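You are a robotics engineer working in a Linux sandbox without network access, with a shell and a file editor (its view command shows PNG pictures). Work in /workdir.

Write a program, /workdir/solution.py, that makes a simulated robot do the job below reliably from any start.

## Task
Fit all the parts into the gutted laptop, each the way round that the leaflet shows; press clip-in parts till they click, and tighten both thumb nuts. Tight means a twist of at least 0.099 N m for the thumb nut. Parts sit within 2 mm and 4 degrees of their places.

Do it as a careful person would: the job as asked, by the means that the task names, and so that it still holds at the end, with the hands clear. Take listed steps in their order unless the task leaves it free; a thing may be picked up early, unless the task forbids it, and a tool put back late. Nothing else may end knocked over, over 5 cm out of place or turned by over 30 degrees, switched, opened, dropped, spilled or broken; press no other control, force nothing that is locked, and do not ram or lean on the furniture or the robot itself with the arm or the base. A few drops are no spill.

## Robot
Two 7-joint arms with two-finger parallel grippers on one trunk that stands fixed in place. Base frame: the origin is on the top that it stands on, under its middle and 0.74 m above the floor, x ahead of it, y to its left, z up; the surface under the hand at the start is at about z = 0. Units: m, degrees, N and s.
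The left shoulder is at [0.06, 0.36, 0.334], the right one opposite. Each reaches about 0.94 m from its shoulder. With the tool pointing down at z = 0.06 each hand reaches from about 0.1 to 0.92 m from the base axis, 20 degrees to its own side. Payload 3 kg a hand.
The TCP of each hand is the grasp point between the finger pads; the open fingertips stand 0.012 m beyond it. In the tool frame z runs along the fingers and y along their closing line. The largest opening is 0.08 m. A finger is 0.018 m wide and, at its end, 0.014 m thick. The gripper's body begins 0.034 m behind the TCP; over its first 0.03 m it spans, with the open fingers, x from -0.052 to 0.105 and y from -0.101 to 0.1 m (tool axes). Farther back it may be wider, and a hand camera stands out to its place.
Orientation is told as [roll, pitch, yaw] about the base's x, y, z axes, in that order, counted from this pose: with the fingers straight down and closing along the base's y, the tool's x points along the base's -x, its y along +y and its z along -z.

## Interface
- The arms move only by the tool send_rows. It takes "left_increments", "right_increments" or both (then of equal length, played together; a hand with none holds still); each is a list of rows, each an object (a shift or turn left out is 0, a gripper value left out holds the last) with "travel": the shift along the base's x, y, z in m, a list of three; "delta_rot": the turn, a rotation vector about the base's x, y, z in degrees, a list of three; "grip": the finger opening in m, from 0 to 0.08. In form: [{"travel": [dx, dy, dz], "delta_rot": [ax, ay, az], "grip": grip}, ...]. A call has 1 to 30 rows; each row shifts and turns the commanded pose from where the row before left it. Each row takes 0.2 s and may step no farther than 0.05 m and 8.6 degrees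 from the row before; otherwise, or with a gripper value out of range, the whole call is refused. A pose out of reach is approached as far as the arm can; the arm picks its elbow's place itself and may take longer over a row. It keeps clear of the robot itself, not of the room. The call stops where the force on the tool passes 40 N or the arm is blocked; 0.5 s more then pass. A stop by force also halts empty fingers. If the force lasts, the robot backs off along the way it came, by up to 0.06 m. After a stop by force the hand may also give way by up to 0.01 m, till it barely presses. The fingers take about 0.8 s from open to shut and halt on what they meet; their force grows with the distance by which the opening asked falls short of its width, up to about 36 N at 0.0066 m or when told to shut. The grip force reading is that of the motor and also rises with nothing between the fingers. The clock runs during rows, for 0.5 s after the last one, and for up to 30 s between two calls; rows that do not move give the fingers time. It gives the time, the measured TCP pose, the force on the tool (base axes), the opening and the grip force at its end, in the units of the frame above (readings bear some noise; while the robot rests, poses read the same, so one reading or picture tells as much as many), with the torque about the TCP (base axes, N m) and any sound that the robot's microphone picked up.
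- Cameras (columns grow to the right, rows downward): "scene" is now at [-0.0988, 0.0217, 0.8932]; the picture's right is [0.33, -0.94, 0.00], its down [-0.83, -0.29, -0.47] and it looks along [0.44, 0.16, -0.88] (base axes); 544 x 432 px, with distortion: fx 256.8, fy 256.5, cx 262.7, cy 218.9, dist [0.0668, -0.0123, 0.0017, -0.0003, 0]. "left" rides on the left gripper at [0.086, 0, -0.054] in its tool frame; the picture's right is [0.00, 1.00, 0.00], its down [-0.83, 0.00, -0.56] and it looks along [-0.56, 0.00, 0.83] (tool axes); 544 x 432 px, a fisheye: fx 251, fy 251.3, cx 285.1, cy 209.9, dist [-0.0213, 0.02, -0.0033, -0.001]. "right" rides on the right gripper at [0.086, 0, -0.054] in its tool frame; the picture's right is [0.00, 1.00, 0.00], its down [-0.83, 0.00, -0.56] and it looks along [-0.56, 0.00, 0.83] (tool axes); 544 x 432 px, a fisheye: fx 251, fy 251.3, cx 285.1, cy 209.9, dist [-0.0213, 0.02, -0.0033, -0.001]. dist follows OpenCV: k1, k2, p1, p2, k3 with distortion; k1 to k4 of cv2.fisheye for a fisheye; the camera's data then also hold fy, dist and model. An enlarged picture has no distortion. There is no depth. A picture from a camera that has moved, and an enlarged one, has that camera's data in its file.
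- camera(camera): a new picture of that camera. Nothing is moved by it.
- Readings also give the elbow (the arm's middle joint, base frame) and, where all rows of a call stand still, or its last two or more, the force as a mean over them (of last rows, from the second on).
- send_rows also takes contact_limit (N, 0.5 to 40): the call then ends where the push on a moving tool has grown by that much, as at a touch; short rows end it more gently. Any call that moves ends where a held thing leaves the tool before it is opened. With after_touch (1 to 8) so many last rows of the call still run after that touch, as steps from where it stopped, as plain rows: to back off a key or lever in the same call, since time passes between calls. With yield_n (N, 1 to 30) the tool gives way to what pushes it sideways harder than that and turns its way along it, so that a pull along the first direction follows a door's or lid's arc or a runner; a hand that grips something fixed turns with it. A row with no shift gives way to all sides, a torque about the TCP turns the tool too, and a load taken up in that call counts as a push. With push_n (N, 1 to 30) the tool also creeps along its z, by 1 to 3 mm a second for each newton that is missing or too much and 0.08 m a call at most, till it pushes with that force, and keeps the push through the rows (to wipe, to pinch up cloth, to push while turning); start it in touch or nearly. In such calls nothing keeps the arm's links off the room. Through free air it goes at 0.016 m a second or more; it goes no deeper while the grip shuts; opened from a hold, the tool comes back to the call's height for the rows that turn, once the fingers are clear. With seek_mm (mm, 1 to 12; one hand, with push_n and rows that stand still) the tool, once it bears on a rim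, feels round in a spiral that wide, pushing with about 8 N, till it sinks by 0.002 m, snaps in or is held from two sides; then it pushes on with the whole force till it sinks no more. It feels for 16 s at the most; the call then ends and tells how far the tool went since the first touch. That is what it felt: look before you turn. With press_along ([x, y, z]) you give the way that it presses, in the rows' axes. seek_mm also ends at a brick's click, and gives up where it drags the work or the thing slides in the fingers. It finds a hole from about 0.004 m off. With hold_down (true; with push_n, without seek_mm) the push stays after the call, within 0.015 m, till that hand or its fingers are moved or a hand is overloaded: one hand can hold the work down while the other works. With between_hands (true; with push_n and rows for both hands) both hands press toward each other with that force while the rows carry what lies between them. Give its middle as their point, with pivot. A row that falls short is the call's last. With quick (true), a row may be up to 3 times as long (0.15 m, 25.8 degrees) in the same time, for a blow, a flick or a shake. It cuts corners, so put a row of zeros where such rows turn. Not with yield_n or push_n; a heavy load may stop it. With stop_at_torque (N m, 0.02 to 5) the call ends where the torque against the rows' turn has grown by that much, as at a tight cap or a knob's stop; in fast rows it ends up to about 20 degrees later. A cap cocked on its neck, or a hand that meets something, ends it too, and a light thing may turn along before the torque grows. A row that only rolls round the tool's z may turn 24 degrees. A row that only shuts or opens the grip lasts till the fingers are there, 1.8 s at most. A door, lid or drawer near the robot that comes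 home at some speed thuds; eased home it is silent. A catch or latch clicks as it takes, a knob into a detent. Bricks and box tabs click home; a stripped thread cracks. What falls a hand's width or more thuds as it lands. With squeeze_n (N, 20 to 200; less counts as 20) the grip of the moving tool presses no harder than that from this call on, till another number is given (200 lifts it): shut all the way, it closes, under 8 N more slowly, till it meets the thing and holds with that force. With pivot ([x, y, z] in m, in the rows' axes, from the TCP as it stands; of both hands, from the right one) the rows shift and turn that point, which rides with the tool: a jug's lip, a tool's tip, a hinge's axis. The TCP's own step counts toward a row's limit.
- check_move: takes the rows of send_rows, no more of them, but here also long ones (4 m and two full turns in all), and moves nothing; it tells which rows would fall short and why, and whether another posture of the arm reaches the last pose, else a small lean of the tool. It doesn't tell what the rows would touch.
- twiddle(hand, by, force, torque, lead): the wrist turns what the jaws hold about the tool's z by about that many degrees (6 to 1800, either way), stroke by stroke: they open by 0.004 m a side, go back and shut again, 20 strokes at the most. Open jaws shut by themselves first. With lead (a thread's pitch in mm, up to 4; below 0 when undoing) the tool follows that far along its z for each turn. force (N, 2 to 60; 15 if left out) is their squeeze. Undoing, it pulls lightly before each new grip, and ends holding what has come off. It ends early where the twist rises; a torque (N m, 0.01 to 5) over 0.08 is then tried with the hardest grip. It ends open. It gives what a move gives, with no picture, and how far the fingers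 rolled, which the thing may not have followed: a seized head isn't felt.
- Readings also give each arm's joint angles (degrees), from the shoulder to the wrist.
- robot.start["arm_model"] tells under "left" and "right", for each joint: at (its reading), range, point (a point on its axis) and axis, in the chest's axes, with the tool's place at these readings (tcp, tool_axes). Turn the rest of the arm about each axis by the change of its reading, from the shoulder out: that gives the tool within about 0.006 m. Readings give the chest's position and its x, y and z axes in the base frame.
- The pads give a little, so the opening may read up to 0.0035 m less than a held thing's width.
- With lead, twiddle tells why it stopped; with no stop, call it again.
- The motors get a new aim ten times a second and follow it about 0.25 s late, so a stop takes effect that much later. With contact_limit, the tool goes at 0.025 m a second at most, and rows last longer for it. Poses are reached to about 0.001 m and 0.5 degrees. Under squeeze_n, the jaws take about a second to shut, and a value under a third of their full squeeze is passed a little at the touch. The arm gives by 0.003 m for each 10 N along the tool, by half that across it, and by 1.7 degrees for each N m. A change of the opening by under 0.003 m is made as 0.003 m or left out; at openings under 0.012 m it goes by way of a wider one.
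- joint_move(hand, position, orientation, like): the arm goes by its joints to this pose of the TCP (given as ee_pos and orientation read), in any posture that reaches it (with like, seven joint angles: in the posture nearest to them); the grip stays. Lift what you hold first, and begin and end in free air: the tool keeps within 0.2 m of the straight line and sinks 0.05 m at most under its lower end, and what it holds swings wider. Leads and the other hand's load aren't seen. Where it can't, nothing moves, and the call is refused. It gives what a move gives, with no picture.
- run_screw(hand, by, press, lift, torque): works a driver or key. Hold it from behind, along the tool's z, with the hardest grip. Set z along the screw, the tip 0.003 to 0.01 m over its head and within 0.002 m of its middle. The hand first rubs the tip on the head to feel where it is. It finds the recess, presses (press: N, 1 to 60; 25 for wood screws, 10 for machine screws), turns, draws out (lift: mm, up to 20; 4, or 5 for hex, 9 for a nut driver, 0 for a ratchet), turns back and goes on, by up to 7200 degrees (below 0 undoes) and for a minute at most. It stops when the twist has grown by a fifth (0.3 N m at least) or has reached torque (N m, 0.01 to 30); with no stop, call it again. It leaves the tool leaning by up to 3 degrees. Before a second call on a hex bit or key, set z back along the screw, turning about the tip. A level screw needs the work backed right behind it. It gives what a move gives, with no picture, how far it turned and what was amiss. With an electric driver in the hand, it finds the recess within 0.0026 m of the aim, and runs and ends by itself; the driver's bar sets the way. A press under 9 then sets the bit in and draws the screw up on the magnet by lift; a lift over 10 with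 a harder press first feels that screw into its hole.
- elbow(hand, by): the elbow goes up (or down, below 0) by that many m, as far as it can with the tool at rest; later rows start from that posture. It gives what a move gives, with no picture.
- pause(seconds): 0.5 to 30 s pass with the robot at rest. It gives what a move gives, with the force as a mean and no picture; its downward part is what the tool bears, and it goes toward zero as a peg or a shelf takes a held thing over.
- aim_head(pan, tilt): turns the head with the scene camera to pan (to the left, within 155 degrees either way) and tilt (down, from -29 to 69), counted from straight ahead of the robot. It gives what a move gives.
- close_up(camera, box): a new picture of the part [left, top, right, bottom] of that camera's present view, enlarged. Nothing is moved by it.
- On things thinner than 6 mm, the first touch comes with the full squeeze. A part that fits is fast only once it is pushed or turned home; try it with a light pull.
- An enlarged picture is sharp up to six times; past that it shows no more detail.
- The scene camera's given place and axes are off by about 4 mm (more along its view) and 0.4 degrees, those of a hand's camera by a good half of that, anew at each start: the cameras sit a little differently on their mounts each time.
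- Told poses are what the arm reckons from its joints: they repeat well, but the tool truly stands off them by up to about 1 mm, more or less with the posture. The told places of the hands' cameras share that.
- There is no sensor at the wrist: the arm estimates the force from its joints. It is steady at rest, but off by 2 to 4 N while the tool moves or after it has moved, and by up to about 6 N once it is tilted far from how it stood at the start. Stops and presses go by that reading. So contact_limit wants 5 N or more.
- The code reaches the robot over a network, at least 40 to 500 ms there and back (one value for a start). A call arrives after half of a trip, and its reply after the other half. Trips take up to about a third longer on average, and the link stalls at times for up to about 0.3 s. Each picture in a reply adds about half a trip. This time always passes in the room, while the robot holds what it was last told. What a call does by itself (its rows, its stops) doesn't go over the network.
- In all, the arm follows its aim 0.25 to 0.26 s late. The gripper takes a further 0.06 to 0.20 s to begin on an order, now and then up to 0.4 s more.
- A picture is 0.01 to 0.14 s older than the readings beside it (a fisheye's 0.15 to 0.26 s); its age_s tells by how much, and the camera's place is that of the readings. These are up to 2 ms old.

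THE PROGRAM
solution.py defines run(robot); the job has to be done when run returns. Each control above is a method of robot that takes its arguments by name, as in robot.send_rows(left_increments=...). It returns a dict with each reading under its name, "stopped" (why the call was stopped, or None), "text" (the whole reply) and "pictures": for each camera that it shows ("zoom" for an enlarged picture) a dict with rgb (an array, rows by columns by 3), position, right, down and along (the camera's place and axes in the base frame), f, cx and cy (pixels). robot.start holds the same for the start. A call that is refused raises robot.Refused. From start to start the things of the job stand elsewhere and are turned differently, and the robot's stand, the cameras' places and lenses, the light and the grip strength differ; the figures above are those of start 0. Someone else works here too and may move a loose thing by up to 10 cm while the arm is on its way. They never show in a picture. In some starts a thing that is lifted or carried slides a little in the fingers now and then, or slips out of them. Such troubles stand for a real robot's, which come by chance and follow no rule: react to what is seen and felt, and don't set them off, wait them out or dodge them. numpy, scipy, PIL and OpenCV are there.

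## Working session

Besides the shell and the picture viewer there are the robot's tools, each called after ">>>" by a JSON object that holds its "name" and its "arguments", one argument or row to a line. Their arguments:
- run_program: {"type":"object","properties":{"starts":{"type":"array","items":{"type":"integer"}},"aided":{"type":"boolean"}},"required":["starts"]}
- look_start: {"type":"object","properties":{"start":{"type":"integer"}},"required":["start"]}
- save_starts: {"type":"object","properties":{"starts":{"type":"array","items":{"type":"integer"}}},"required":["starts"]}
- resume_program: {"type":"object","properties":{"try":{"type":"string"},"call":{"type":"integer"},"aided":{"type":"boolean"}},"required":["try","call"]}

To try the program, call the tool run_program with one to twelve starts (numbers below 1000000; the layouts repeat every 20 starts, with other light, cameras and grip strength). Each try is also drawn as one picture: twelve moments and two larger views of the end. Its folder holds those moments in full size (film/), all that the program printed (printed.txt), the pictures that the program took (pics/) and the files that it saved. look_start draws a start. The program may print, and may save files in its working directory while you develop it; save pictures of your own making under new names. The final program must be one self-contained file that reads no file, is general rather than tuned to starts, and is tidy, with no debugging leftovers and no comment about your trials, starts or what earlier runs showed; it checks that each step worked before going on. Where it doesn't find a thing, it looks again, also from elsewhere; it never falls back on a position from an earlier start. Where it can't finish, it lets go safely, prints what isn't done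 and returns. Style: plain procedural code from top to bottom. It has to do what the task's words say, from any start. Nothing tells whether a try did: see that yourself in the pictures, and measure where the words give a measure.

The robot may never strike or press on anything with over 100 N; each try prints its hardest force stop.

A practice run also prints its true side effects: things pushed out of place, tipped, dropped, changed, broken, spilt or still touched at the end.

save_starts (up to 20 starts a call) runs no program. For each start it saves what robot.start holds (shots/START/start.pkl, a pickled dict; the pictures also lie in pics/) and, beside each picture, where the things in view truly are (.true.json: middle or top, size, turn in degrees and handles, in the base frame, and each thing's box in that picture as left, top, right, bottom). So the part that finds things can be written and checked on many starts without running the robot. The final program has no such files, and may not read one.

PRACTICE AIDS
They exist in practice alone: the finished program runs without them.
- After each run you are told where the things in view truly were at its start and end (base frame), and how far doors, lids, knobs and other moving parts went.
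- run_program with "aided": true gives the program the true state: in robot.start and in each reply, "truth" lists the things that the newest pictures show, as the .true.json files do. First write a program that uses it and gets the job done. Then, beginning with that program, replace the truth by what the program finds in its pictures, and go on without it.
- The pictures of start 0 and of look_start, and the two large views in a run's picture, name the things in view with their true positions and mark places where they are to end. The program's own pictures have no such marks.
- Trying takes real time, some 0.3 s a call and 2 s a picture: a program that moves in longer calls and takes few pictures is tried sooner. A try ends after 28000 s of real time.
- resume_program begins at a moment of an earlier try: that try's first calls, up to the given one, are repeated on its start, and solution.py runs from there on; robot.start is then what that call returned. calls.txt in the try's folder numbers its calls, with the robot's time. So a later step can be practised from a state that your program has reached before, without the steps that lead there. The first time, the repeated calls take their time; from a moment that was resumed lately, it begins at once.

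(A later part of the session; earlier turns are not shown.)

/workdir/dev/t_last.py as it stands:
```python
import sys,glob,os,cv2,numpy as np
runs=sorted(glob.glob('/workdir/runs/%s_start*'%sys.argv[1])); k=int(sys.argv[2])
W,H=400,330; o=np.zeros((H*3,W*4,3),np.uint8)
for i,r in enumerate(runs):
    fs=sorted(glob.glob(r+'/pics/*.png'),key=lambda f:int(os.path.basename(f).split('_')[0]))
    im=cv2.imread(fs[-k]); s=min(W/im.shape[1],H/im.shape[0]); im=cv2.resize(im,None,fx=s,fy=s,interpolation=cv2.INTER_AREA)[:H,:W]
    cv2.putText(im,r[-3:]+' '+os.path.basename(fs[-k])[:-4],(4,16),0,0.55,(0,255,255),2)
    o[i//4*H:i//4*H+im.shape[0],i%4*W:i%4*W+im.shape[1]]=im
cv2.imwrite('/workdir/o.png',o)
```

View /workdir/runs/087_start189/film.png

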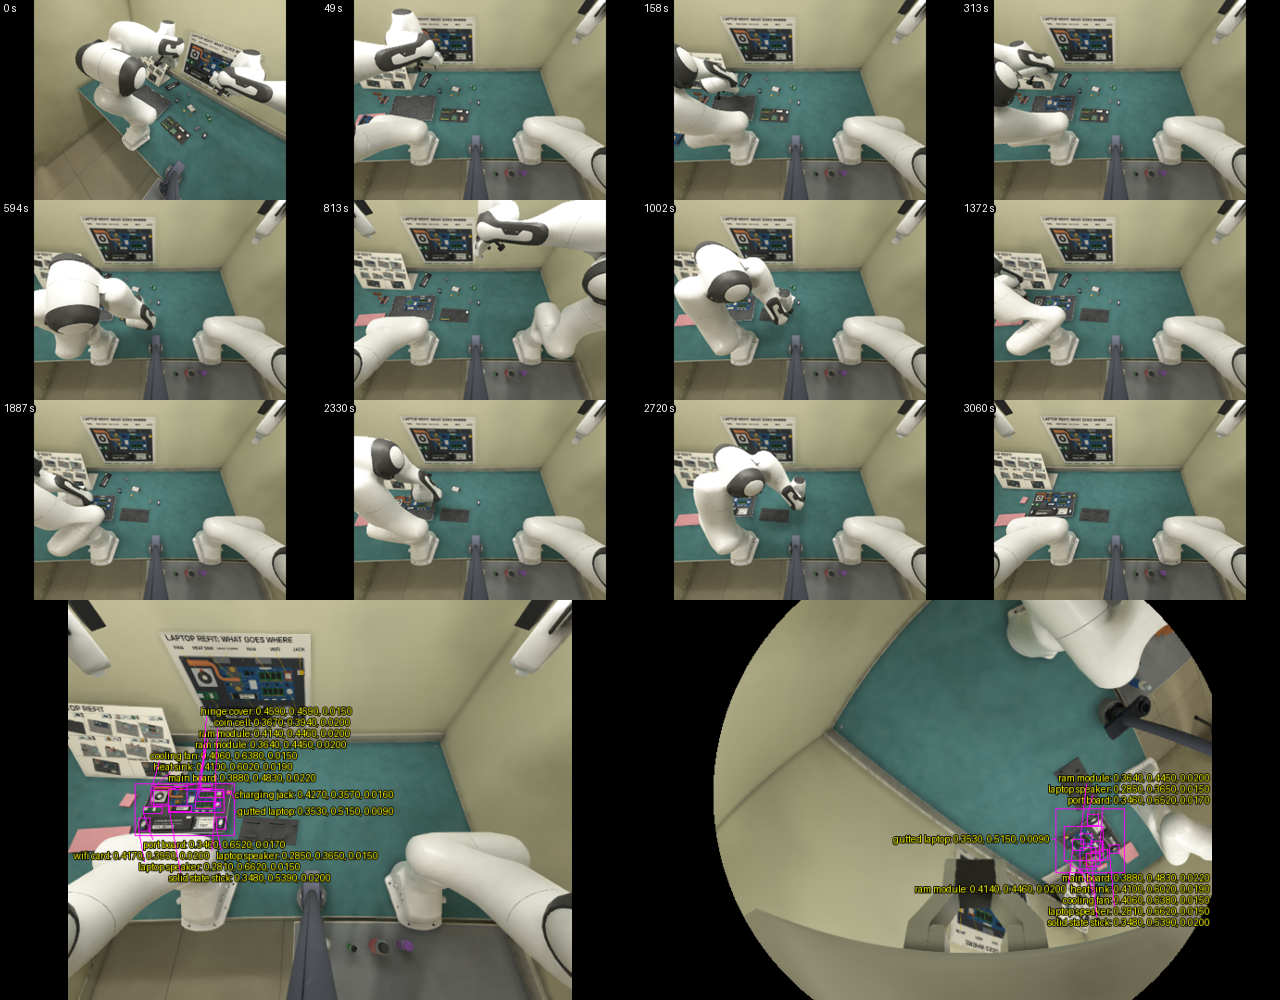

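```bash
cd /workdir && cat > ends087.txt <<'EOF'
188: gutted laptop middle [0.338, 0.216, 0.009], turned -90.0 degrees; main board middle [0.371, 0.184, 0.022], turned -90.0 degrees; heat sink middle [0.396, 0.302, 0.019], turned -90.0 degrees; cooling fan middle [0.392, 0.339, 0.015], turned -90.0 degrees; port board middle [0.333, 0.353, 0.017], turned -89.0 degrees; laptop speaker middle [0.269, 0.364, 0.015], turned 90.0 degrees; laptop speaker middle [0.267, 0.069, 0.015], turned 90.0 degrees; ram module middle [0.347, 0.146, 0.02], turned -90.0 degrees; ram module middle [0.397, 0.146, 0.02], turned -90.0 degrees; solid state stick middle [0.332, 0.241, 0.02], turned -90.0 degrees; wifi card middle [0.399, 0.095, 0.02], turned -90.0 degrees; coin cell middle [0.349, 0.095, 0.02], turned -90.0 degrees; thumb nut middle [0.358, 0.252, 0.028], turned -176.0 degrees; charging jack middle [0.409, 0.058, 0.016], turned -91.0 degrees; hinge cover middle [0.443, 0.159, 0.015], turned -91.0 degrees; hinge cover middle [0.443, 0.273, 0.015], turned -90.0 degrees
189: gutted laptop middle [0.353, 0.515, 0.009], turned -89.0 degrees; main board middle [0.388, 0.483, 0.022], turned -89.0 degrees; heat sink middle [0.41, 0.602, 0.019], turned -89.0 degrees; cooling fan middle [0.406, 0.638, 0.015], turned -89.0 degrees; port board middle [0.346, 0.652, 0.017], turned -90.0 degrees; laptop speaker middle [0.285, 0.365, 0.015], turned 90.0 degrees; laptop speaker middle [0.281, 0.662, 0.015], turned -90.0 degrees; processor middle [0.403, 0.551, 0.019], turned -90.0 degrees; ram module middle [0.364, 0.445, 0.02], turned -89.0 degrees; ram module middle [0.414, 0.446, 0.02], turned -89.0 degrees; solid state stick middle [0.348, 0.539, 0.02], turned -90.0 degrees; wifi card middle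 [0.417, 0.395, 0.02], turned -89.0 degrees; coin cell middle [0.367, 0.394, 0.02], turned 125.0 degrees; thumb nut middle [0.373, 0.551, 0.028], turned 67.0 degrees; charging jack middle [0.427, 0.357, 0.016], turned -89.0 degrees; hinge cover middle [0.459, 0.459, 0.015], turned 91.0 degrees
190: gutted laptop middle [0.289, 0.047, 0.009], turned -90.0 degrees; main board middle [0.323, 0.015, 0.022], turned -90.0 degrees; heat sink middle [0.346, 0.134, 0.019], turned -90.0 degrees; cooling fan middle [0.342, 0.17, 0.015], turned -90.0 degrees; port board middle [0.282, 0.184, 0.017], turned -90.0 degrees; laptop speaker middle [0.219, 0.194, 0.015], turned -90.0 degrees; laptop speaker middle [0.22, -0.101, 0.015], turned 90.0 degrees; processor middle [0.339, 0.083, 0.019], turned -90.0 degrees; ram module middle [0.299, -0.023, 0.02], turned -90.0 degrees; ram module middle [0.349, -0.023, 0.02], turned -90.0 degrees; solid state stick middle [0.283, 0.071, 0.02], turned -90.0 degrees; wifi card middle [0.352, -0.074, 0.02], turned -90.0 degrees; coin cell middle [0.302, -0.074, 0.02], turned 61.0 degrees; charging jack middle [0.362, -0.111, 0.016], turned -90.0 degrees; hinge cover middle [0.394, 0.105, 0.015], turned -90.0 degrees; hinge cover middle [0.395, -0.009, 0.015], turned -90.0 degrees
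191: gutted laptop middle [0.336, 0.312, 0.009], turned -90.0 degrees; main board middle [0.37, 0.28, 0.022], turned -90.0 degrees; heat sink middle [0.393, 0.399, 0.019], turned -90.0 degrees; cooling fan middle [0.389, 0.436, 0.015], turned -90.0 degrees; port board middle [0.329, 0.449, 0.017], turned -90.0 degrees; laptop speaker middle [0.267, 0.163, 0.015], turned 90.0 degrees; laptop speaker middle [0.265, 0.46, 0.015], turned -90.0 degrees; processor middle [0.386, 0.349, 0.019], turned -90.0 degrees; ram module middle [0.346, 0.242, 0.02], turned -90.0 degrees; ram module middle [0.396, 0.243, 0.02], turned -90.0 degrees; solid state stick middle [0.33, 0.336, 0.02], turned -90.0 degrees; wifi card middle [0.399, 0.192, 0.02], turned -90.0 degrees; coin cell middle [0.349, 0.191, 0.02], turned -84.0 degrees; thumb nut middle [0.356, 0.348, 0.028], turned 167.0 degrees; thumb nut middle [0.416, 0.349, 0.028], turned -141.0 degrees; charging jack middle [0.408, 0.154, 0.016], turned -90.0 degrees
195: gutted laptop middle [0.283, 0.208, 0.009], turned -91.0 degrees; main board middle [0.316, 0.176, 0.022], turned -91.0 degrees; heat sink middle [0.343, 0.294, 0.019], turned -92.0 degrees; cooling fan middle [0.339, 0.33, 0.015], turned -91.0 degrees; port board middle [0.28, 0.345, 0.017], turned -91.0 degrees; laptop speaker middle [0.211, 0.061, 0.015], turned -91.0 degrees; laptop speaker middle [0.215, 0.357, 0.015], turned -91.0 degrees; ram module middle [0.292, 0.138, 0.02], turned -91.0 degrees; ram module middle [0.342, 0.137, 0.02], turned -91.0 degrees; solid state stick middle [0.277, 0.232, 0.02], turned -91.0 degrees; wifi card middle [0.343, 0.086, 0.02], turned -90.0 degrees; thumb nut middle [0.303, 0.244, 0.028], turned 125.0 degrees; hinge cover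 middle [0.387, 0.149, 0.015], turned 89.0 degrees; hinge cover middle [0.389, 0.263, 0.015], turned -91.0 degrees; slim hard disk middle [0.212, 0.124, 0.014], turned -91.0 degrees; flat battery pack middle [0.214, 0.253, 0.015], turned -91.0 degrees
196: gutted laptop middle [0.321, 0.279, 0.009], turned -92.0 degrees; main board middle [0.354, 0.246, 0.022], turned -92.0 degrees; heat sink middle [0.381, 0.363, 0.019], turned -91.0 degrees; cooling fan middle [0.378, 0.4, 0.015], turned -92.0 degrees; port board middle [0.319, 0.416, 0.017], turned -90.0 degrees; laptop speaker middle [0.247, 0.132, 0.015], turned 88.0 degrees; laptop speaker middle [0.255, 0.428, 0.015], turned 88.0 degrees; ram module middle [0.329, 0.208, 0.02], turned -92.0 degrees; ram module middle [0.379, 0.207, 0.02], turned -92.0 degrees; solid state stick middle [0.315, 0.303, 0.02], turned -91.0 degrees; wifi card middle [0.379, 0.156, 0.02], turned -92.0 degrees; coin cell middle [0.33, 0.157, 0.02], turned -99.0 degrees; thumb nut middle [0.342, 0.314, 0.028], turned 83.0 degrees; thumb nut middle [0.402, 0.312, 0.028], turned -108.0 degrees; charging jack middle [0.389, 0.119, 0.016], turned -91.0 degrees; hinge cover middle [0.425, 0.219, 0.015], turned 88.0 degrees
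197: gutted laptop middle [0.365, 0.423, 0.009], turned -90.0 degrees; main board middle [0.398, 0.392, 0.022], turned -90.0 degrees; heat sink middle [0.423, 0.51, 0.019], turned -91.0 degrees; cooling fan middle [0.419, 0.546, 0.015], turned -90.0 degrees; port board middle [0.359, 0.561, 0.017], turned -89.0 degrees; laptop speaker middle [0.294, 0.275, 0.015], turned -90.0 degrees; laptop speaker middle [0.295, 0.571, 0.015], turned 90.0 degrees; processor middle [0.415, 0.459, 0.019], turned -91.0 degrees; ram module middle [0.374, 0.354, 0.02], turned -90.0 degrees; ram module middle [0.424, 0.353, 0.02], turned -90.0 degrees; solid state stick middle [0.359, 0.448, 0.02], turned -90.0 degrees; wifi card middle [0.426, 0.302, 0.02], turned -90.0 degrees; coin cell middle [0.376, 0.303, 0.02], turned -90.0 degrees; thumb nut middle [0.385, 0.46, 0.028], turned -55.0 degrees; thumb nut middle [0.445, 0.459, 0.028], turned -95.0 degrees; charging jack middle [0.436, 0.265, 0.016], turned -90.0 degrees
199: gutted laptop middle [0.355, 0.315, 0.009], turned -89.0 degrees; main board middle [0.39, 0.283, 0.022], turned -89.0 degrees; heat sink middle [0.412, 0.402, 0.019], turned -89.0 degrees; cooling fan middle [0.407, 0.439, 0.015], turned -89.0 degrees; port board middle [0.346, 0.452, 0.017], turned -87.0 degrees; laptop speaker middle [0.283, 0.462, 0.015], turned -89.0 degrees; laptop speaker middle [0.288, 0.165, 0.015], turned -89.0 degrees; ram module middle [0.367, 0.245, 0.02], turned -89.0 degrees; ram module middle [0.417, 0.246, 0.02], turned -89.0 degrees; solid state stick middle [0.349, 0.338, 0.02], turned -89.0 degrees; wifi card middle [0.42, 0.195, 0.02], turned -89.0 degrees; coin cell middle [0.37, 0.194, 0.02], turned -89.0 degrees; thumb nut middle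 [0.375, 0.351, 0.028], turned 10.0 degrees; thumb nut middle [0.435, 0.352, 0.028], turned 160.0 degrees; charging jack middle [0.43, 0.158, 0.016], turned -89.0 degrees; hinge cover middle [0.461, 0.26, 0.015], turned -89.0 degrees
200: gutted laptop middle [0.338, 0.309, 0.009], turned -85.0 degrees; main board middle [0.374, 0.28, 0.022], turned -85.0 degrees; heat sink middle [0.388, 0.4, 0.019], turned -85.0 degrees; cooling fan middle [0.381, 0.436, 0.015], turned -85.0 degrees; port board middle [0.321, 0.446, 0.017], turned -85.0 degrees; laptop speaker middle [0.256, 0.451, 0.015], turned 95.0 degrees; laptop speaker middle [0.28, 0.156, 0.015], turned -86.0 degrees; ram module middle [0.353, 0.24, 0.02], turned -85.0 degrees; ram module middle [0.403, 0.245, 0.02], turned -85.0 degrees; solid state stick middle [0.33, 0.333, 0.02], turned -85.0 degrees; wifi card middle [0.409, 0.194, 0.02], turned -85.0 degrees; coin cell middle [0.359, 0.19, 0.02], turned -89.0 degrees; charging jack middle [0.423, 0.158, 0.016], turned -85.0 degrees; hinge cover middle [0.447, 0.261, 0.015], turned 95.0 degrees; hinge cover middle [0.438, 0.375, 0.015], turned 95.0 degrees; slim hard disk middle [0.275, 0.219, 0.014], turned -85.0 degrees
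202: gutted laptop middle [0.356, 0.216, 0.009], turned -89.0 degrees; main board middle [0.39, 0.184, 0.022], turned -89.0 degrees; heat sink middle [0.411, 0.303, 0.019], turned -89.0 degrees; cooling fan middle [0.408, 0.339, 0.015], turned -89.0 degrees; port board middle [0.348, 0.353, 0.017], turned -88.0 degrees; laptop speaker middle [0.288, 0.067, 0.015], turned -89.0 degrees; laptop speaker middle [0.284, 0.363, 0.015], turned 90.0 degrees; ram module middle [0.367, 0.146, 0.02], turned -89.0 degrees; ram module middle [0.417, 0.146, 0.02], turned -89.0 degrees; solid state stick middle [0.349, 0.24, 0.02], turned -89.0 degrees; wifi card middle [0.419, 0.095, 0.02], turned -89.0 degrees; thumb nut middle [0.435, 0.253, 0.028], turned -41.0 degrees; hinge cover middle [0.462, 0.16, 0.015], turned 91.0 degrees; hinge cover middle [0.46, 0.274, 0.015], turned 91.0 degrees; slim hard disk middle [0.287, 0.13, 0.014], turned -89.0 degrees; flat battery pack middle [0.286, 0.259, 0.015], turned -89.0 degrees
203: gutted laptop middle [0.35, 0.311, 0.009], turned -86.0 degrees; main board middle [0.386, 0.281, 0.022], turned -86.0 degrees; heat sink middle [0.402, 0.4, 0.019], turned -86.0 degrees; cooling fan middle [0.396, 0.437, 0.015], turned -87.0 degrees; port board middle [0.335, 0.448, 0.017], turned -85.0 degrees; laptop speaker middle [0.29, 0.159, 0.015], turned 93.0 degrees; laptop speaker middle [0.271, 0.455, 0.015], turned 94.0 degrees; processor middle [0.398, 0.35, 0.019], turned -86.0 degrees; ram module middle [0.364, 0.241, 0.02], turned -86.0 degrees; ram module middle [0.414, 0.245, 0.02], turned -86.0 degrees; solid state stick middle [0.342, 0.334, 0.02], turned -86.0 degrees; wifi card middle [0.419, 0.194, 0.02], turned -88.0 degrees; coin cell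 middle [0.369, 0.191, 0.02], turned -85.0 degrees; thumb nut middle [0.368, 0.348, 0.028], turned -170.0 degrees; thumb nut middle [0.427, 0.352, 0.028], turned -135.0 degrees; charging jack middle [0.432, 0.158, 0.016], turned -86.0 degrees
205: gutted laptop middle [0.359, 0.304, 0.009], turned -89.0 degrees; main board middle [0.394, 0.272, 0.022], turned -89.0 degrees; heat sink middle [0.415, 0.391, 0.019], turned -89.0 degrees; cooling fan middle [0.411, 0.427, 0.015], turned -89.0 degrees; port board middle [0.351, 0.441, 0.017], turned -89.0 degrees; laptop speaker middle [0.291, 0.154, 0.015], turned 91.0 degrees; laptop speaker middle [0.287, 0.45, 0.015], turned 91.0 degrees; processor middle [0.409, 0.34, 0.019], turned -89.0 degrees; ram module middle [0.37, 0.234, 0.02], turned -89.0 degrees; ram module middle [0.42, 0.235, 0.02], turned -89.0 degrees; solid state stick middle [0.353, 0.328, 0.02], turned -89.0 degrees; wifi card middle [0.423, 0.184, 0.02], turned -89.0 degrees; coin cell middle [0.373, 0.183, 0.02], turned -93.0 degrees; thumb nut middle [0.439, 0.341, 0.028], turned 60.0 degrees; charging jack middle [0.433, 0.147, 0.016], turned -89.0 degrees; hinge cover middle [0.465, 0.248, 0.015], turned -89.0 degrees
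EOF
python dev/t_ends.py ends087.txt; python dev/t_last.py 087 1; ls runs/087_start189/pics | tail -8; ls runs/087_start189/film; grep -n -i "stop" runs/087_start189/calls.txt | head; head -5 runs/087_start189/calls.txt | cut -c1-200
```

```text
188 worst 0.8 mm (laptop speaker), worst turn 1 deg, slid not listed: ['flat battery pack', 'processor', 'slim hard disk', 'thumb nut']
189 worst 1.1 mm (solid state stick), worst turn 1 deg, slid not listed: ['flat battery pack', 'hinge cover', 'slim hard disk', 'thumb nut']
190 worst 1.1 mm (laptop speaker), worst turn 0 deg, slid not listed: ['flat battery pack', 'slim hard disk', 'thumb nut']
191 worst 1.2 mm (charging jack), worst turn 0 deg, slid not listed: ['flat battery pack', 'hinge cover', 'slim hard disk']
195 worst 0.9 mm (port board), worst turn 1 deg, slid not listed: ['charging jack', 'coin cell', 'processor', 'thumb nut']
196 worst 0.8 mm (wifi card), worst turn 2 deg, slid not listed: ['flat battery pack', 'hinge cover', 'processor', 'slim hard disk']
197 worst 0.7 mm (laptop speaker), worst turn 1 deg, slid not listed: ['flat battery pack', 'hinge cover', 'slim hard disk']
199 worst 1.0 mm (port board), worst turn 2 deg, slid not listed: ['flat battery pack', 'hinge cover', 'processor', 'slim hard disk']
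200 worst 0.8 mm (heat sink), worst turn 1 deg, slid not listed: ['flat battery pack', 'processor', 'thumb nut']
202 worst 1.8 mm (heat sink), worst turn 1 deg, slid not listed: ['charging jack', 'coin cell', 'processor', 'thumb nut']
203 worst 1.0 mm (heat sink), worst turn 2 deg, slid not listed: ['flat battery pack', 'hinge cover', 'slim hard disk']
205 worst 0.9 mm (heat sink), worst turn 0 deg, slid not listed: ['flat battery pack', 'hinge cover', 'slim hard disk', 'thumb nut']
977_zoom.json
977_zoom.png
979_zoom.json
979_zoom.png
984_zoom.json
984_zoom.png
988_zoom.json
988_zoom.png
00_0s.png
01_49s.png
02_158s.png
03_313s.png
04_594s.png
05_813s.png
06_1002s.png
07_1372s.png
08_1887s.png
09_2330s.png
10_2720s.png
11_3060s.png
1 1.2 s aim_head
2 1.5 s camera
3 4.1 s aim_head
4 4.3 s camera
5 6.3 s aim_head
```

View /workdir/o.png

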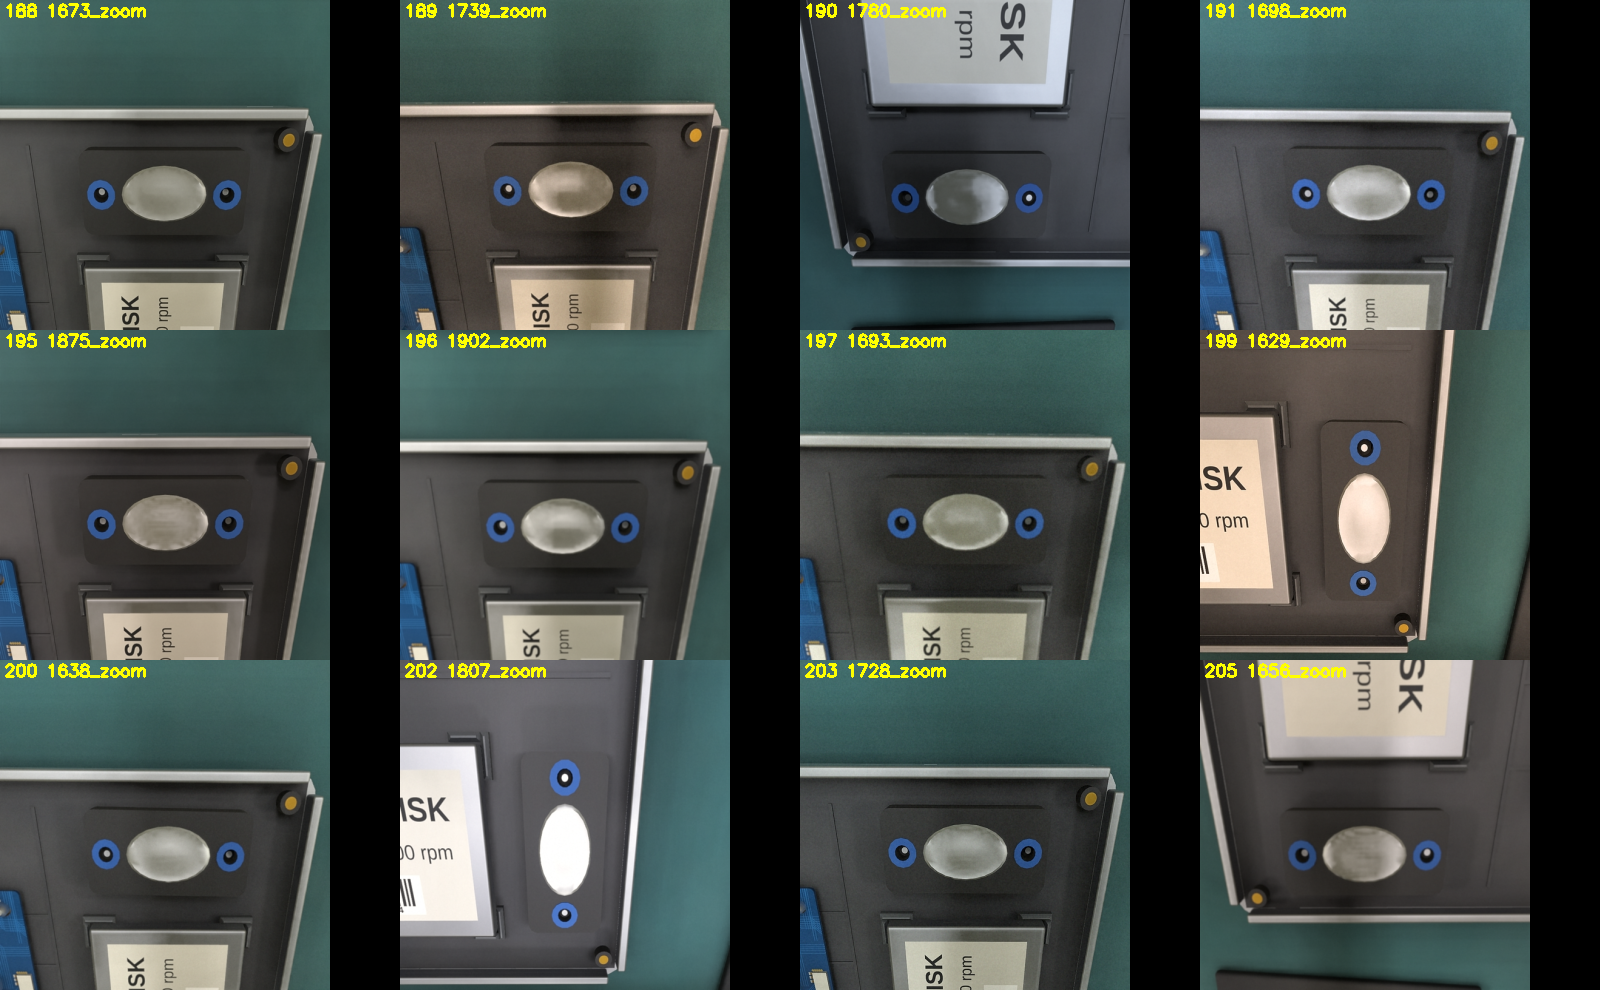

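```bash
cd /workdir && grep -n "^def " src/70_handling.py src/60_locating.py src/40_pictures.py | cut -c1-140; sed -n '/^def push/,/^def /p' src/70_handling.py; sed -n '/^def slide_laptop/,/^def /p' src/70_handling.py; sed -n '/^def send/,/^def /p' src/*.py; sed -n '/^def inspect/,/^def /p' src/*.py
```

```text
src/70_handling.py:6:def spare_depth(kind, tip):
src/70_handling.py:11:def grips(kind):
src/70_handling.py:22:def rough_grips(kind):
src/70_handling.py:44:def rolling_grips(kind, part):
src/70_handling.py:54:def touches(kind, leans, cants=(0,)):
src/70_handling.py:63:def for_either_hand(holds):
src/70_handling.py:68:def narrowed(kind, options):
src/70_handling.py:76:def variants(kind, pose):
src/70_handling.py:80:def undersides(tool, opening):
src/70_handling.py:89:def effort(hand, pose, hover, opening):
src/70_handling.py:99:def setback(hand, tool):
src/70_handling.py:106:def hindrance(kind, part, hold, view):
src/70_handling.py:119:def snags(seat, hold):
src/70_handling.py:125:def seatings(kind, seat, pose):
src/70_handling.py:136:def best_plan(kind, parts, options, view=None, limit=np.inf):
src/70_handling.py:150:def cramped_grip(kind, part, view):
src/70_handling.py:167:def clear_places(robot, hand, kind, part):
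src/70_handling.py:190:def clear_place(robot, hand, kind, part, hold, options):
src/70_handling.py:201:def view_of(robot, hand, kind, pose):
src/70_handling.py:206:def pick(robot, hand, kind, part, hold):
src/70_handling.py:261:def play(in_hand, *sigmas):
src/70_handling.py:268:def holding(hand):
src/70_handling.py:273:def check_load(robot, hand):
src/70_handling.py:300:def check_laptop(robot, hand, point, spread, covered=()):
src/70_handling.py:309:def set_in(robot, hand, seat, resting, leeway=0.0):
src/70_handling.py:340:def let_go(robot, hand, room_to_open):
src/70_handling.py:347:def lay_down(robot, hand, tool):
src/70_handling.py:357:def roll_over(robot, hand, kind, part, hold):
src/70_handling.py:383:def come_down(robot, kind, pose, holds):
src/70_handling.py:397:def press(robot, kind, place, clicked=False):
src/70_handling.py:407:def elbow_room(points):
src/70_handling.py:414:def crowding(points):
src/70_handling.py:419:def draw_out(robot, kind, part):
src/70_handling.py:434:def sweeps(kind, part, view):
src/70_handling.py:449:def rake_plan(kind, part, view, speaker, sight):
src/70_handling.py:466:def rake_out(robot, kind, part, view):
src/70_handling.py:482:def hooks(way):
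src/70_handling.py:490:def slide_laptop(robot, steps):
src/70_handling.py:526:def screw_down(robot, hand, left):
src/70_handling.py:544:def tighten_again(robot, seat, place):
src/70_handling.py:557:def inspect(robot, hand, kind, seat, over):
src/60_locating.py:9:def moved(model, pose, sharp=True):
src/60_locating.py:14:def corners(model):
src/60_locating.py:19:def levelled(pose, level):
src/60_locating.py:23:def tilt(pose):
src/60_locating.py:27:def within(kind, pose, point, margin=0.0):
src/60_locating.py:32:def in_laptop(point, margin=0.0):
src/60_locating.py:36:def add_to_laptop(shapes):
src/60_locating.py:42:def ground_at(points):
src/60_locating.py:47:def could_lie(kind, pose):
src/60_locating.py:54:def part_of_another(kind, pose):
src/60_locating.py:61:def with_backdrop(view):
src/60_locating.py:70:def outline_fit(kind, pose, view, aslant):
src/60_locating.py:82:def sightings(kind, views, near, reach):
src/60_locating.py:103:def distinct(found):
src/60_locating.py:112:def however_it_lies(kind, views, near, reach):
src/60_locating.py:120:def find_leaflet():
src/60_locating.py:142:def take_stock(robot, kinds, turned=0):
src/60_locating.py:151:def settle(kind, pose, view):
src/60_locating.py:165:def look_over(robot, point, height, reach, turned=0):
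src/60_locating.py:176:def strain(hand, point):
src/60_locating.py:180:def locate(robot, kind):
src/60_locating.py:206:def find_laptop(robot):
src/60_locating.py:222:def measure_laptop(view, spread, covered=()):
src/60_locating.py:238:def true_mount(views, place):
src/60_locating.py:264:def calibrate(robot, hand):
src/40_pictures.py:6:def project(view, points):
src/40_pictures.py:11:def sample(image, pixels, how=cv2.INTER_LINEAR, beyond=0):
src/40_pictures.py:16:def as_view(picture):
src/40_pictures.py:22:def is_teal(rgb):
src/40_pictures.py:27:def picture_of(robot, hand, point, reach):
src/40_pictures.py:48:def hide(view, points, margin=1):
src/40_pictures.py:54:def measure_room(robot):
src/40_pictures.py:74:def in_sight(pose, point):
src/40_pictures.py:81:def overlook(robot, hand, point, height, turned=0):
src/40_pictures.py:91:def nearest_hands(point):
src/40_pictures.py:95:def balance(hand):
src/40_pictures.py:103:def survey(robot, turned=0):
def slide_laptop(robot, steps):
    """Slide the laptop a little, over bare table, where that makes the seats of these steps easier to reach."""
    view, start = find_laptop(robot), laptop["pose"]
    rim = carry(start, edge_points([block(0, 0, 345, 235, 0, 0, FLOOR)])[::10, :3])

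    def hardship(shift):
        swept = np.vstack([rim + share * shift for share in (0.5, 1)])
        bare = sample(likeness(view, TABLE), project(view, swept[~in_laptop(swept, 0.008)]) / 2) if shift.any() else 1
        costs = [seatings(kind, seat, frame(shift) @ start) for kind, seat in steps]
        return sum(c[0][0] if c else 30 for c in costs) + 25 * np.sum(bare < 0.15) / len(rim) \
            + 100 * (elbow_room(rim + shift) < min(0.005, elbow_room(rim)))

    best = hardship(np.zeros(3)) - 2, None, None
    for way, far in itertools.product(range(0, 360, 90), (SLIDE, 0.6 * SLIDE)):
        shift = turn(z=heading(start) + way) @ (far, 0, 0)
        holds = [hold for hold in hooks(way) if hand_gap(frame(1.1 * shift) @ start @ hold["tool"], 0) > 0]
        farther = norm(laptop["slid"] + shift) > 1.1 * SLIDE
        if (not farther or apart(frame(shift) @ start, laptop["home"]) < SLIDE) \
                and best_plan("laptop", [start], for_either_hand(holds), None, 6)[1]:
            best = min(best, (hardship(shift) + 15 * farther, shift, holds), key=lambda option: option[0])
    _, shift, holds = best
    if holds:
        hand, tool = come_down(robot, "laptop", start, holds)
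        if lower(robot, hand, tool) > 2 * MM:
            raise Trouble("the fingers do not get behind the laptop's wall")
        laptop["lost"], way = True, shift / norm(shift)
        for _ in range(8):
            gone = (tool_pose(hand) - tool)[:3, 3] @ way - 4 * MM
            if gone < norm(shift) - 3 * MM:
                send(robot, hand, rows_to(hand, frame((norm(shift) - gone) * way) @ tool_pose(hand), 2 * MM) + [{}])
        laptop["slid"] += gone * way
        send(robot, hand, [{"travel": (-2 * MM * way).tolist()}] * (1 if now["stopped"] else 4))
        rise(robot, hand)
        find_laptop(robot)


def screw_down(robot, hand, left):
def send(robot, hand, rows, **options):
    now.update(robot.send_rows(**{hand + "_increments": rows}, **options))
    arms[hand]["parked"] = False
    sounds.append(str(now.pop("heard", "")))
    return now["stopped"]


def rows_to(hand, pose, pace=0.03):
def inspect(robot, hand, kind, seat, over):
    """Where the part lies in the laptop, if that is in its seat and about so far over it; else None."""
    point, expected = (laptop["pose"] @ seat)[:3, 3], raised(seat, over)
    for turned in heading(tool_pose(hand)) - bearing_of(hand, point) + np.array([0, 120]):
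        overlook(robot, hand, point, 0.1, turned)
        grip(robot, hand, 0.06)
        check_laptop(robot, hand, point, doubt(1.2, 0.6, 0.15, 0.3), moved(MODELS[kind], expected, False))
        view = view_of(robot, hand, kind, laptop["pose"] @ expected)
        tried = [fit(MODELS[kind], laptop["pose"] @ raised(expected, more), doubt(1.5, 0.7, 1.5, 2), view, 2 * MM)
                 for more in ((0, 3 * MM, 6 * MM) if kind == "thumb nut" else (0,))]
        pose, _, share = max(tried, key=lambda t: t[2] - 20 * t[0][2, 3])
        place = inv(laptop["pose"]) @ pose
        if share > 0.42 and apart(place, seat) < 1.7 * MM and abs(heading(place)) < 3.5 and tilt(place) < 6:
            return place
    return None
# ---------------------------------------------------------------- the job

TRIES = 10


def is_small(kind):
```

```bash
cd /workdir && grep -n "twiddle" runs/087_start202/calls.txt; cat runs/087_start202/pics/1807_zoom.json; ls dev | tr '\n' ' '; sed -n '/"heat sink": /,+8p' src/20_models.py | head -40
```

```text
939:939 1436.2 s twiddle
940:940 1485.5 s twiddle
941:941 1532.5 s twiddle
942:942 1544.6 s twiddle
1114:1114 1869.8 s twiddle
1115:1115 1918.8 s twiddle
1116:1116 1965.2 s twiddle
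1117:1117 1977.0 s twiddle
{"position": [0.313, 0.0667, 0.1544], "right": [0.0105, -1.0, -0.0021], "down": [-0.8269, -0.0098, 0.5622], "along": [-0.5622, -0.0042, -0.8269], "f": 673.4, "cx": 266.7, "cy": 626.9, "age_s": 0.187}__pycache__ bundle.py cal_lap.py cal_left.py cal_left2.py cal_parts.py cal_parts2.py cal_parts3.py cal_pts.py col.py core.py dbg_route.py e1.py e_tidy.py ed.py ends084.txt guard.py guard2.py guard3.py guard4.py he12.pkl jk.py kin.py lap.pkl lg.py lib.py main.py meas.py mos.py off.py p1.pkl p2.pkl p3.pkl p4.pkl r0a.txt r0b.txt r1a.txt r1b.txt r2a.txt r2b.txt reg.py releaf.py rnd.py s2a.txt s2b.txt seen0.pkl seen1.pkl seen10.pkl seen11.pkl seen12.pkl seen13.pkl seen14.pkl seen15.pkl seen16.pkl seen17.pkl seen18.pkl seen19.pkl seen2.pkl seen3.pkl seen4.pkl seen5.pkl seen6.pkl seen7.pkl seen8.pkl seen9.pkl show.py show_case.py src_v1 state.py study.py study2.py t1.py t2.py t3.py t4.py t5.py t_a.py t_b.py t_c.py t_c1.py t_c2.py t_c3.py t_c4.py t_cal2.py t_coin.py t_coin2.py t_col.py t_corner.py t_d1.py t_det.py t_ends.py t_f1.py t_g1.py t_grips.py t_j1.py t_j2.py t_j3.py t_j4.py t_j5.py t_j6.py t_j7.py t_k1.py t_k2.py t_k3.py t_k4.py t_k5.py t_k6.py t_last.py t_leaf.py t_m1.py t_m2.py t_m3.py t_m4.py t_m5.py t_m6.py t_m7.py t_mont.py t_n1.py t_n2.py t_n3.py t_n4.py t_p1.py t_p2.py t_p3.py t_p4.py t_p5.py t_pics.py t_plan0.py t_q1.py t_q2.py t_q3.py t_q4.py t_q5.py t_r1.py t_r2.py t_show.py t_tmp.py t_tw.py t_u1.py t_u2.py t_u3.py t_u4.py t_u5.py tri.py unused.py why.py wrap.py     "heat sink": [
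        block(0, 0, 30, 76, 10.7, 13.7, GREY, 4), *(disc(0, y, 5.9, 13.71, 13.71, HOLE) for y in (-30, 30)),
        block(-86.8, 46.2, 57.8, 16.2, 0, 13.3, COPPER),
        prism(np.vstack([pipe_side(-5), pipe_side(5)[::-1]]), 13.8, 15.5, COPPER)],
    "thumb nut": [
        disc(0, 0, 15, 9, 9, GOLD), disc(0, 0, 16.2, 0, 8.3, HOLE, sharp=False), disc(0, 0, 5.9, 9.01, 9.01, HOLE)],
    "hinge cover": [smooth(block(0, 0, 43.8, 15.65, 0, 10.2, GREY, 0.6))],
    "charging jack": [
        smooth(block(0, 0, 17.9, 13.8, 0.7, 10.7, YELLOW, 1)), patch(-8.06, -1.94, -7.17, 7.17, 11.3, STEEL)],
         "heat sink": [(-46, 23, "x", 10, 12, 0)],
         "thumb nut": [(0, 0, "x", 16.2, 4.2, 0)],
         "hinge cover": [(0, 6.5, "x", 43.8, 5.7, 3)],
         "charging jack": [(-2, 0, "y", 13.8, 4.5, 0)],
         "hard disk": [(0, 0, "y", 53.6, 3, 0)],
         "battery": [(x, 0, "y", 55.6, 3, 0) for x in (0, 22, -25, -50, 62)],
         "speaker": [(0, 0, "y", 50.2, 3, 0), (0, 0, "x", 24.1, 4.5, 4.5)]}
# The blocks by which a part can be fetched out of a corner: where (x, y), their size, and the fingertips' height.
HANDLES = {"main board": [(-19, 0, 21.7, 29.7, 4)],
           "heat sink": [(-46, 23, 10, 16, 10), (0, 0, 30, 76, 8)],
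           "thumb nut": [(0, 0, 16.2, 16.2, 1.5)],
           "hinge cover": [(0, 0, 43.8, 15.65, 1.5)],
           "charging jack": [(0, 0, 17.9, 13.8, 1.5)],
           "hard disk": [(0, 0, 78.1, 53.6, 1.5)],
           "battery": [(0, 0, 160, 55.6, 1.5)],
           "speaker": [(0, 0, 24.1, 50.2, 1.5)]}
# How high each part is where the fingers take it.
SIDES = {"main board": 10.6, "port board": 7.8, "heat sink": 15.5}
        "heat sink": (0, 0, 15.5, 8, 2), "thumb nut": (0, 0, 9, 3, 3), "hinge cover": (0, 0, 10.2, 14, 3),
        "charging jack": (0, 0, 11.3, 4, 3), "hard disk": (0, 0, 8.9, 22, 15), "battery": (0, 0, 8.4, 45, 15),
        "speaker": (0, 0, 9.5, 5, 15)}

# How a part may lie after a fall. It is set right by rolling it about the x axis.
UPSET = {"processor on its back": [block(0, 0, 37.7, 37.7, 0.9, 2.5, GREEN)],
         "solid state stick on its back": [block(0, 0, 22.1, 80.3, 1.8, 3.45, DARK)],
         "wifi card on its back": [block(0, 0, 22.15, 30.2, 1.8, 3.5, RED, 1)],
         "ram module on its back": [block(0, 0, 30.2, 67.9, 1.6, 3.27, GREEN, 1)],
```

```bash
cd /workdir && sed -n '/^def push/,/^def [a-oq-z]/p' src/30_arms.py | head -40; sed -n '/^def lower/,/^def /p' src/30_arms.py; sed -n 526,556p src/70_handling.py; sed -n 1,48p src/40_pictures.py; sed -n 222,237p src/60_locating.py; ls runs/087_start202/pics/*.png | xargs -n1 basename | sort -n | awk -F_ '$1>780 && $1<1260' | tr '\n' ' '
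```

```text
def push(robot, hand, rest, most, since):
    """Bear down bit by bit, easing any load from the side, till something has snapped or the force is reached."""
    start = tool_pose(hand)[2, 3]
    while not snapped(since) and start - tool_pose(hand)[2, 3] < 6 * MM:
        load = force(hand) - rest
        shift = np.r_[0.07 * MM * load[:2], -np.clip((most - load[2]) * 0.3, 0.5, 1.6) * MM]
        if load[2] > most or send(robot, hand, [{"travel": (shift / 2).tolist()}] * 2 + [{}] * 2):
            break
    level, load = tool_pose(hand)[2, 3], force(hand)[2] - rest[2]
    send(robot, hand, [{"travel": [0, 0, 0.1 * MM * max(load, 0) + MM]}] * 3)
    return level


def grip(robot, hand, opening):
def lower(robot, hand, pose, stride=2.5 * MM, steer=True):
    """Lower the tool in small steps, held to the pose's line, till it is there or is held up; give the height left."""
    asked = tool_pose(hand)[2, 3]
    while True:
        tool = tool_pose(hand)
        left, lag = tool[2, 3] - pose[2, 3], tool[2, 3] - asked
        if lag > 2.5 * MM:
            send(robot, hand, [{"travel": [0, 0, (lag - 0.5 * MM) / 2]}] * 2)
        if left < 0.25 * MM or lag > 2.5 * MM:
            return left
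        down = max(min(left, stride), 0.5 * MM)
        asked -= down
        miss = steer * np.r_[pose[:2, 3] - tool[:2, 3], 0, difference(pose @ inv(tool))[3:]]
        miss *= 0.8 * (np.abs(miss) > SLACK)
        aim = frame(tool[:3, 3] + miss[:3] - (0, 0, down), nudge(miss)[:3, :3] @ tool[:3, :3])
        if send(robot, hand, rows_to(hand, aim, MM) + [{}]):
            return tool_pose(hand)[2, 3] - pose[2, 3]


def force(hand):
def screw_down(robot, hand, left):
    """Run the nut down its stud, of which so much is left, and tighten it; tell whether the twist was reached."""
    start, (low, high) = tool_pose(hand), arms[hand]["range"][6]
    quarter = arms[hand]["load"] and low + 10 < posture(hand)[6] + 90 * mirror(hand) < high - 10
    send(robot, hand, [{"delta_rot": [0, 0, -10]}] * 9 if quarter else [{}])
    arms[hand]["load"], to_go = None, 360 * (left / PITCH + 2)
    while to_go > 0 and not now["stopped"]:
        now.update(robot.twiddle(hand=hand, by=float(np.clip(to_go, 120, 720)), lead=PITCH / MM, torque=TIGHT))
        to_go -= max(now["fingers rolled"], 120)
    reached = "torque" in str(now["stopped"])
    now.update(robot.twiddle(hand=hand, by=120, lead=PITCH / MM, torque=1.25 * TIGHT, force=36))
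    reached = reached or "torque" in str(now["stopped"])
    glide(robot, hand, raised(tool_pose(hand), 0.018), pace=0.006)
    if apart(start, tool_pose(hand)) > 3 * MM:
        find_laptop(robot)
    return reached


def tighten_again(robot, seat, place):
    """Come down over a nut that stands on its stud and go on turning it; tell whether the twist was reached."""
    nut = laptop["pose"] @ flat(*place[:2, 3], min(place[2, 3], seat[2, 3] + 2 * MM))
    _, hand, _, hold = best_plan("thumb nut", [nut], for_either_hand(grips("thumb nut")))
    if not hand:
        raise Trouble("no hand reaches the thumb nut")
    tool = nut @ hold["tool"]
    go(robot, hand, [at_height(tool, CRUISE)], tool)
    grip(robot, hand, hold["width"] + 8 * MM)
    lower(robot, hand, tool)
    return screw_down(robot, hand, max(0, place[2, 3] - seat[2, 3]))


# ---------------------------------------------------------------- pictures

CAMERA = frame((0.086, 0, -0.054), np.array([(0, 1, 0), (-0.8276, 0, -0.5613), (-0.5613, 0, 0.8276)]).T)


def project(view, points):
    ahead = carry(inv(view["pose"]), points)
    return view["f"] * ahead[..., :2] / np.maximum(ahead[..., 2:], 0.01) + view["centre"]


def sample(image, pixels, how=cv2.INTER_LINEAR, beyond=0):
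    pixels = np.asarray(pixels, np.float32).reshape(len(pixels), -1, 2)
    return cv2.remap(image, pixels[..., 0], pixels[..., 1], how, borderValue=beyond)


def as_view(picture):
    axes = Rotation.from_matrix(np.array([picture["right"], picture["down"], picture["along"]]).T).as_matrix()
    return {"pose": frame(picture["position"], axes), "f": picture["f"], "rgb": picture["rgb"].astype(np.float32),
            "centre": np.array([picture["cx"], picture["cy"]])}


def is_teal(rgb):
    red, green, blue = np.moveaxis(rgb, -1, 0)
    return (green > 1.15 * red + 2) & (blue > 1.1 * red) & (np.abs(green - blue) < 0.25 * green)


def picture_of(robot, hand, point, reach):
    """An enlarged view of what lies within reach of a point, with the hand's own parts marked as hidden."""
    arm, camera = arms[hand], tool_pose(hand) @ CAMERA
    lens, ray = arm["lens"], carry(inv(camera @ arm["mount"]), point)
    middle = lens["f"] * np.arctan2(norm(ray[:2]), ray[2]) * ray[:2] / (norm(ray[:2]) + 1e-9) + (lens["cx"], lens["cy"])
    half = np.clip(lens["f"] * np.arctan(reach / norm(ray)), 45, 150)
    middle = np.clip(middle, half, np.array(lens["rgb"].shape[1::-1]) - half)
    box = [int(edge) for edge in (*(middle - half), *(middle + half))]
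    view = as_view(robot.close_up(camera=hand, box=box)["pictures"]["zoom"])
    view.update(told=view["pose"], pose=view["pose"] @ arm["mount"], hand=hand, point=np.array(point), maps={},
                rgb=cv2.GaussianBlur(view["rgb"], (0, 0), 0.8))
    view["hidden"] = np.zeros(view["rgb"].shape[:2], np.uint8)
    gap = now[hand + "_finger_gap"] / 2
    finger = [(x, gap + y, z) for x in (-0.011, 0.011)
              for y, z in ((-MM, TIP), (0.015, TIP), (-MM, -0.04), (0.036, -0.04))]
    body = list(itertools.product((-0.05, 0.035), (-0.11, 0.11), (-0.031, -0.06)))
    for part in (np.array(finger), np.array(finger) * (1, -1, 1), np.array(body)):
        hide(view, carry(tool_pose(hand), part))
    return view


def hide(view, points, margin=1):
def measure_laptop(view, spread, covered=()):
    """Correct the laptop's pose by a view in which it should be near where it was; give the covariance."""
    model = MODELS["laptop"] + list(covered)
    pose, unsure, share = fit(model, laptop["pose"], spread, view, 2 * np.sqrt(spread[0, 0]) + 0.6 * MM)
    if share < 0.6:
        pushed = fit(model, laptop["pose"], doubt(4, 0.6, 0.15, 1), view, 9 * MM)[0]
        pushed = fit(model, pushed, doubt(1.2, 0.6, 0.15, 0.3), view, 2 * MM)
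        if pushed[2] > share + 0.1:
            pose, unsure, share = pushed
    laptop["lost"] = share < 0.33
    if laptop["lost"]:
        raise Trouble("the laptop is not where it was")
    laptop["pose"] = pose
    return unsure


807_zoom.png 810_zoom.png 814_zoom.png 826_zoom.png 828_zoom.png 829_zoom.png 833_zoom.png 834_zoom.png 838_zoom.png 839_zoom.png 858_zoom.png 859_zoom.png 888_zoom.png 892_zoom.png 897_zoom.png 909_zoom.png 911_zoom.png 912_zoom.png 918_zoom.png 919_zoom.png 924_zoom.png 925_zoom.png 939_zoom.png 940_zoom.png 942_zoom.png 952_zoom.png 956_zoom.png 969_zoom.png 972_zoom.png 973_zoom.png 979_zoom.png 980_zoom.png 984_zoom.png 985_zoom.png 1005_zoom.png 1006_zoom.png 1009_zoom.png 1011_zoom.png 1015_zoom.png 1020_zoom.png 1075_zoom.png 1080_zoom.png 1085_zoom.png 1091_zoom.png 1131_zoom.png 1139_zoom.png 1144_zoom.png 1156_zoom.png 1158_zoom.png 1159_zoom.png 1163_zoom.png 1164_zoom.png 1168_zoom.png 1169_zoom.png 1189_zoom.png 1190_zoom.png 1193_zoom.png 1198_zoom.png 1203_zoom.png 1215_zoom.png 1217_zoom.png 1218_zoom.png 1222_zoom.png 1223_zoom.png 1227_zoom.png 1228_zoom.png 1241_zoom.png 1242_zoom.png 
```

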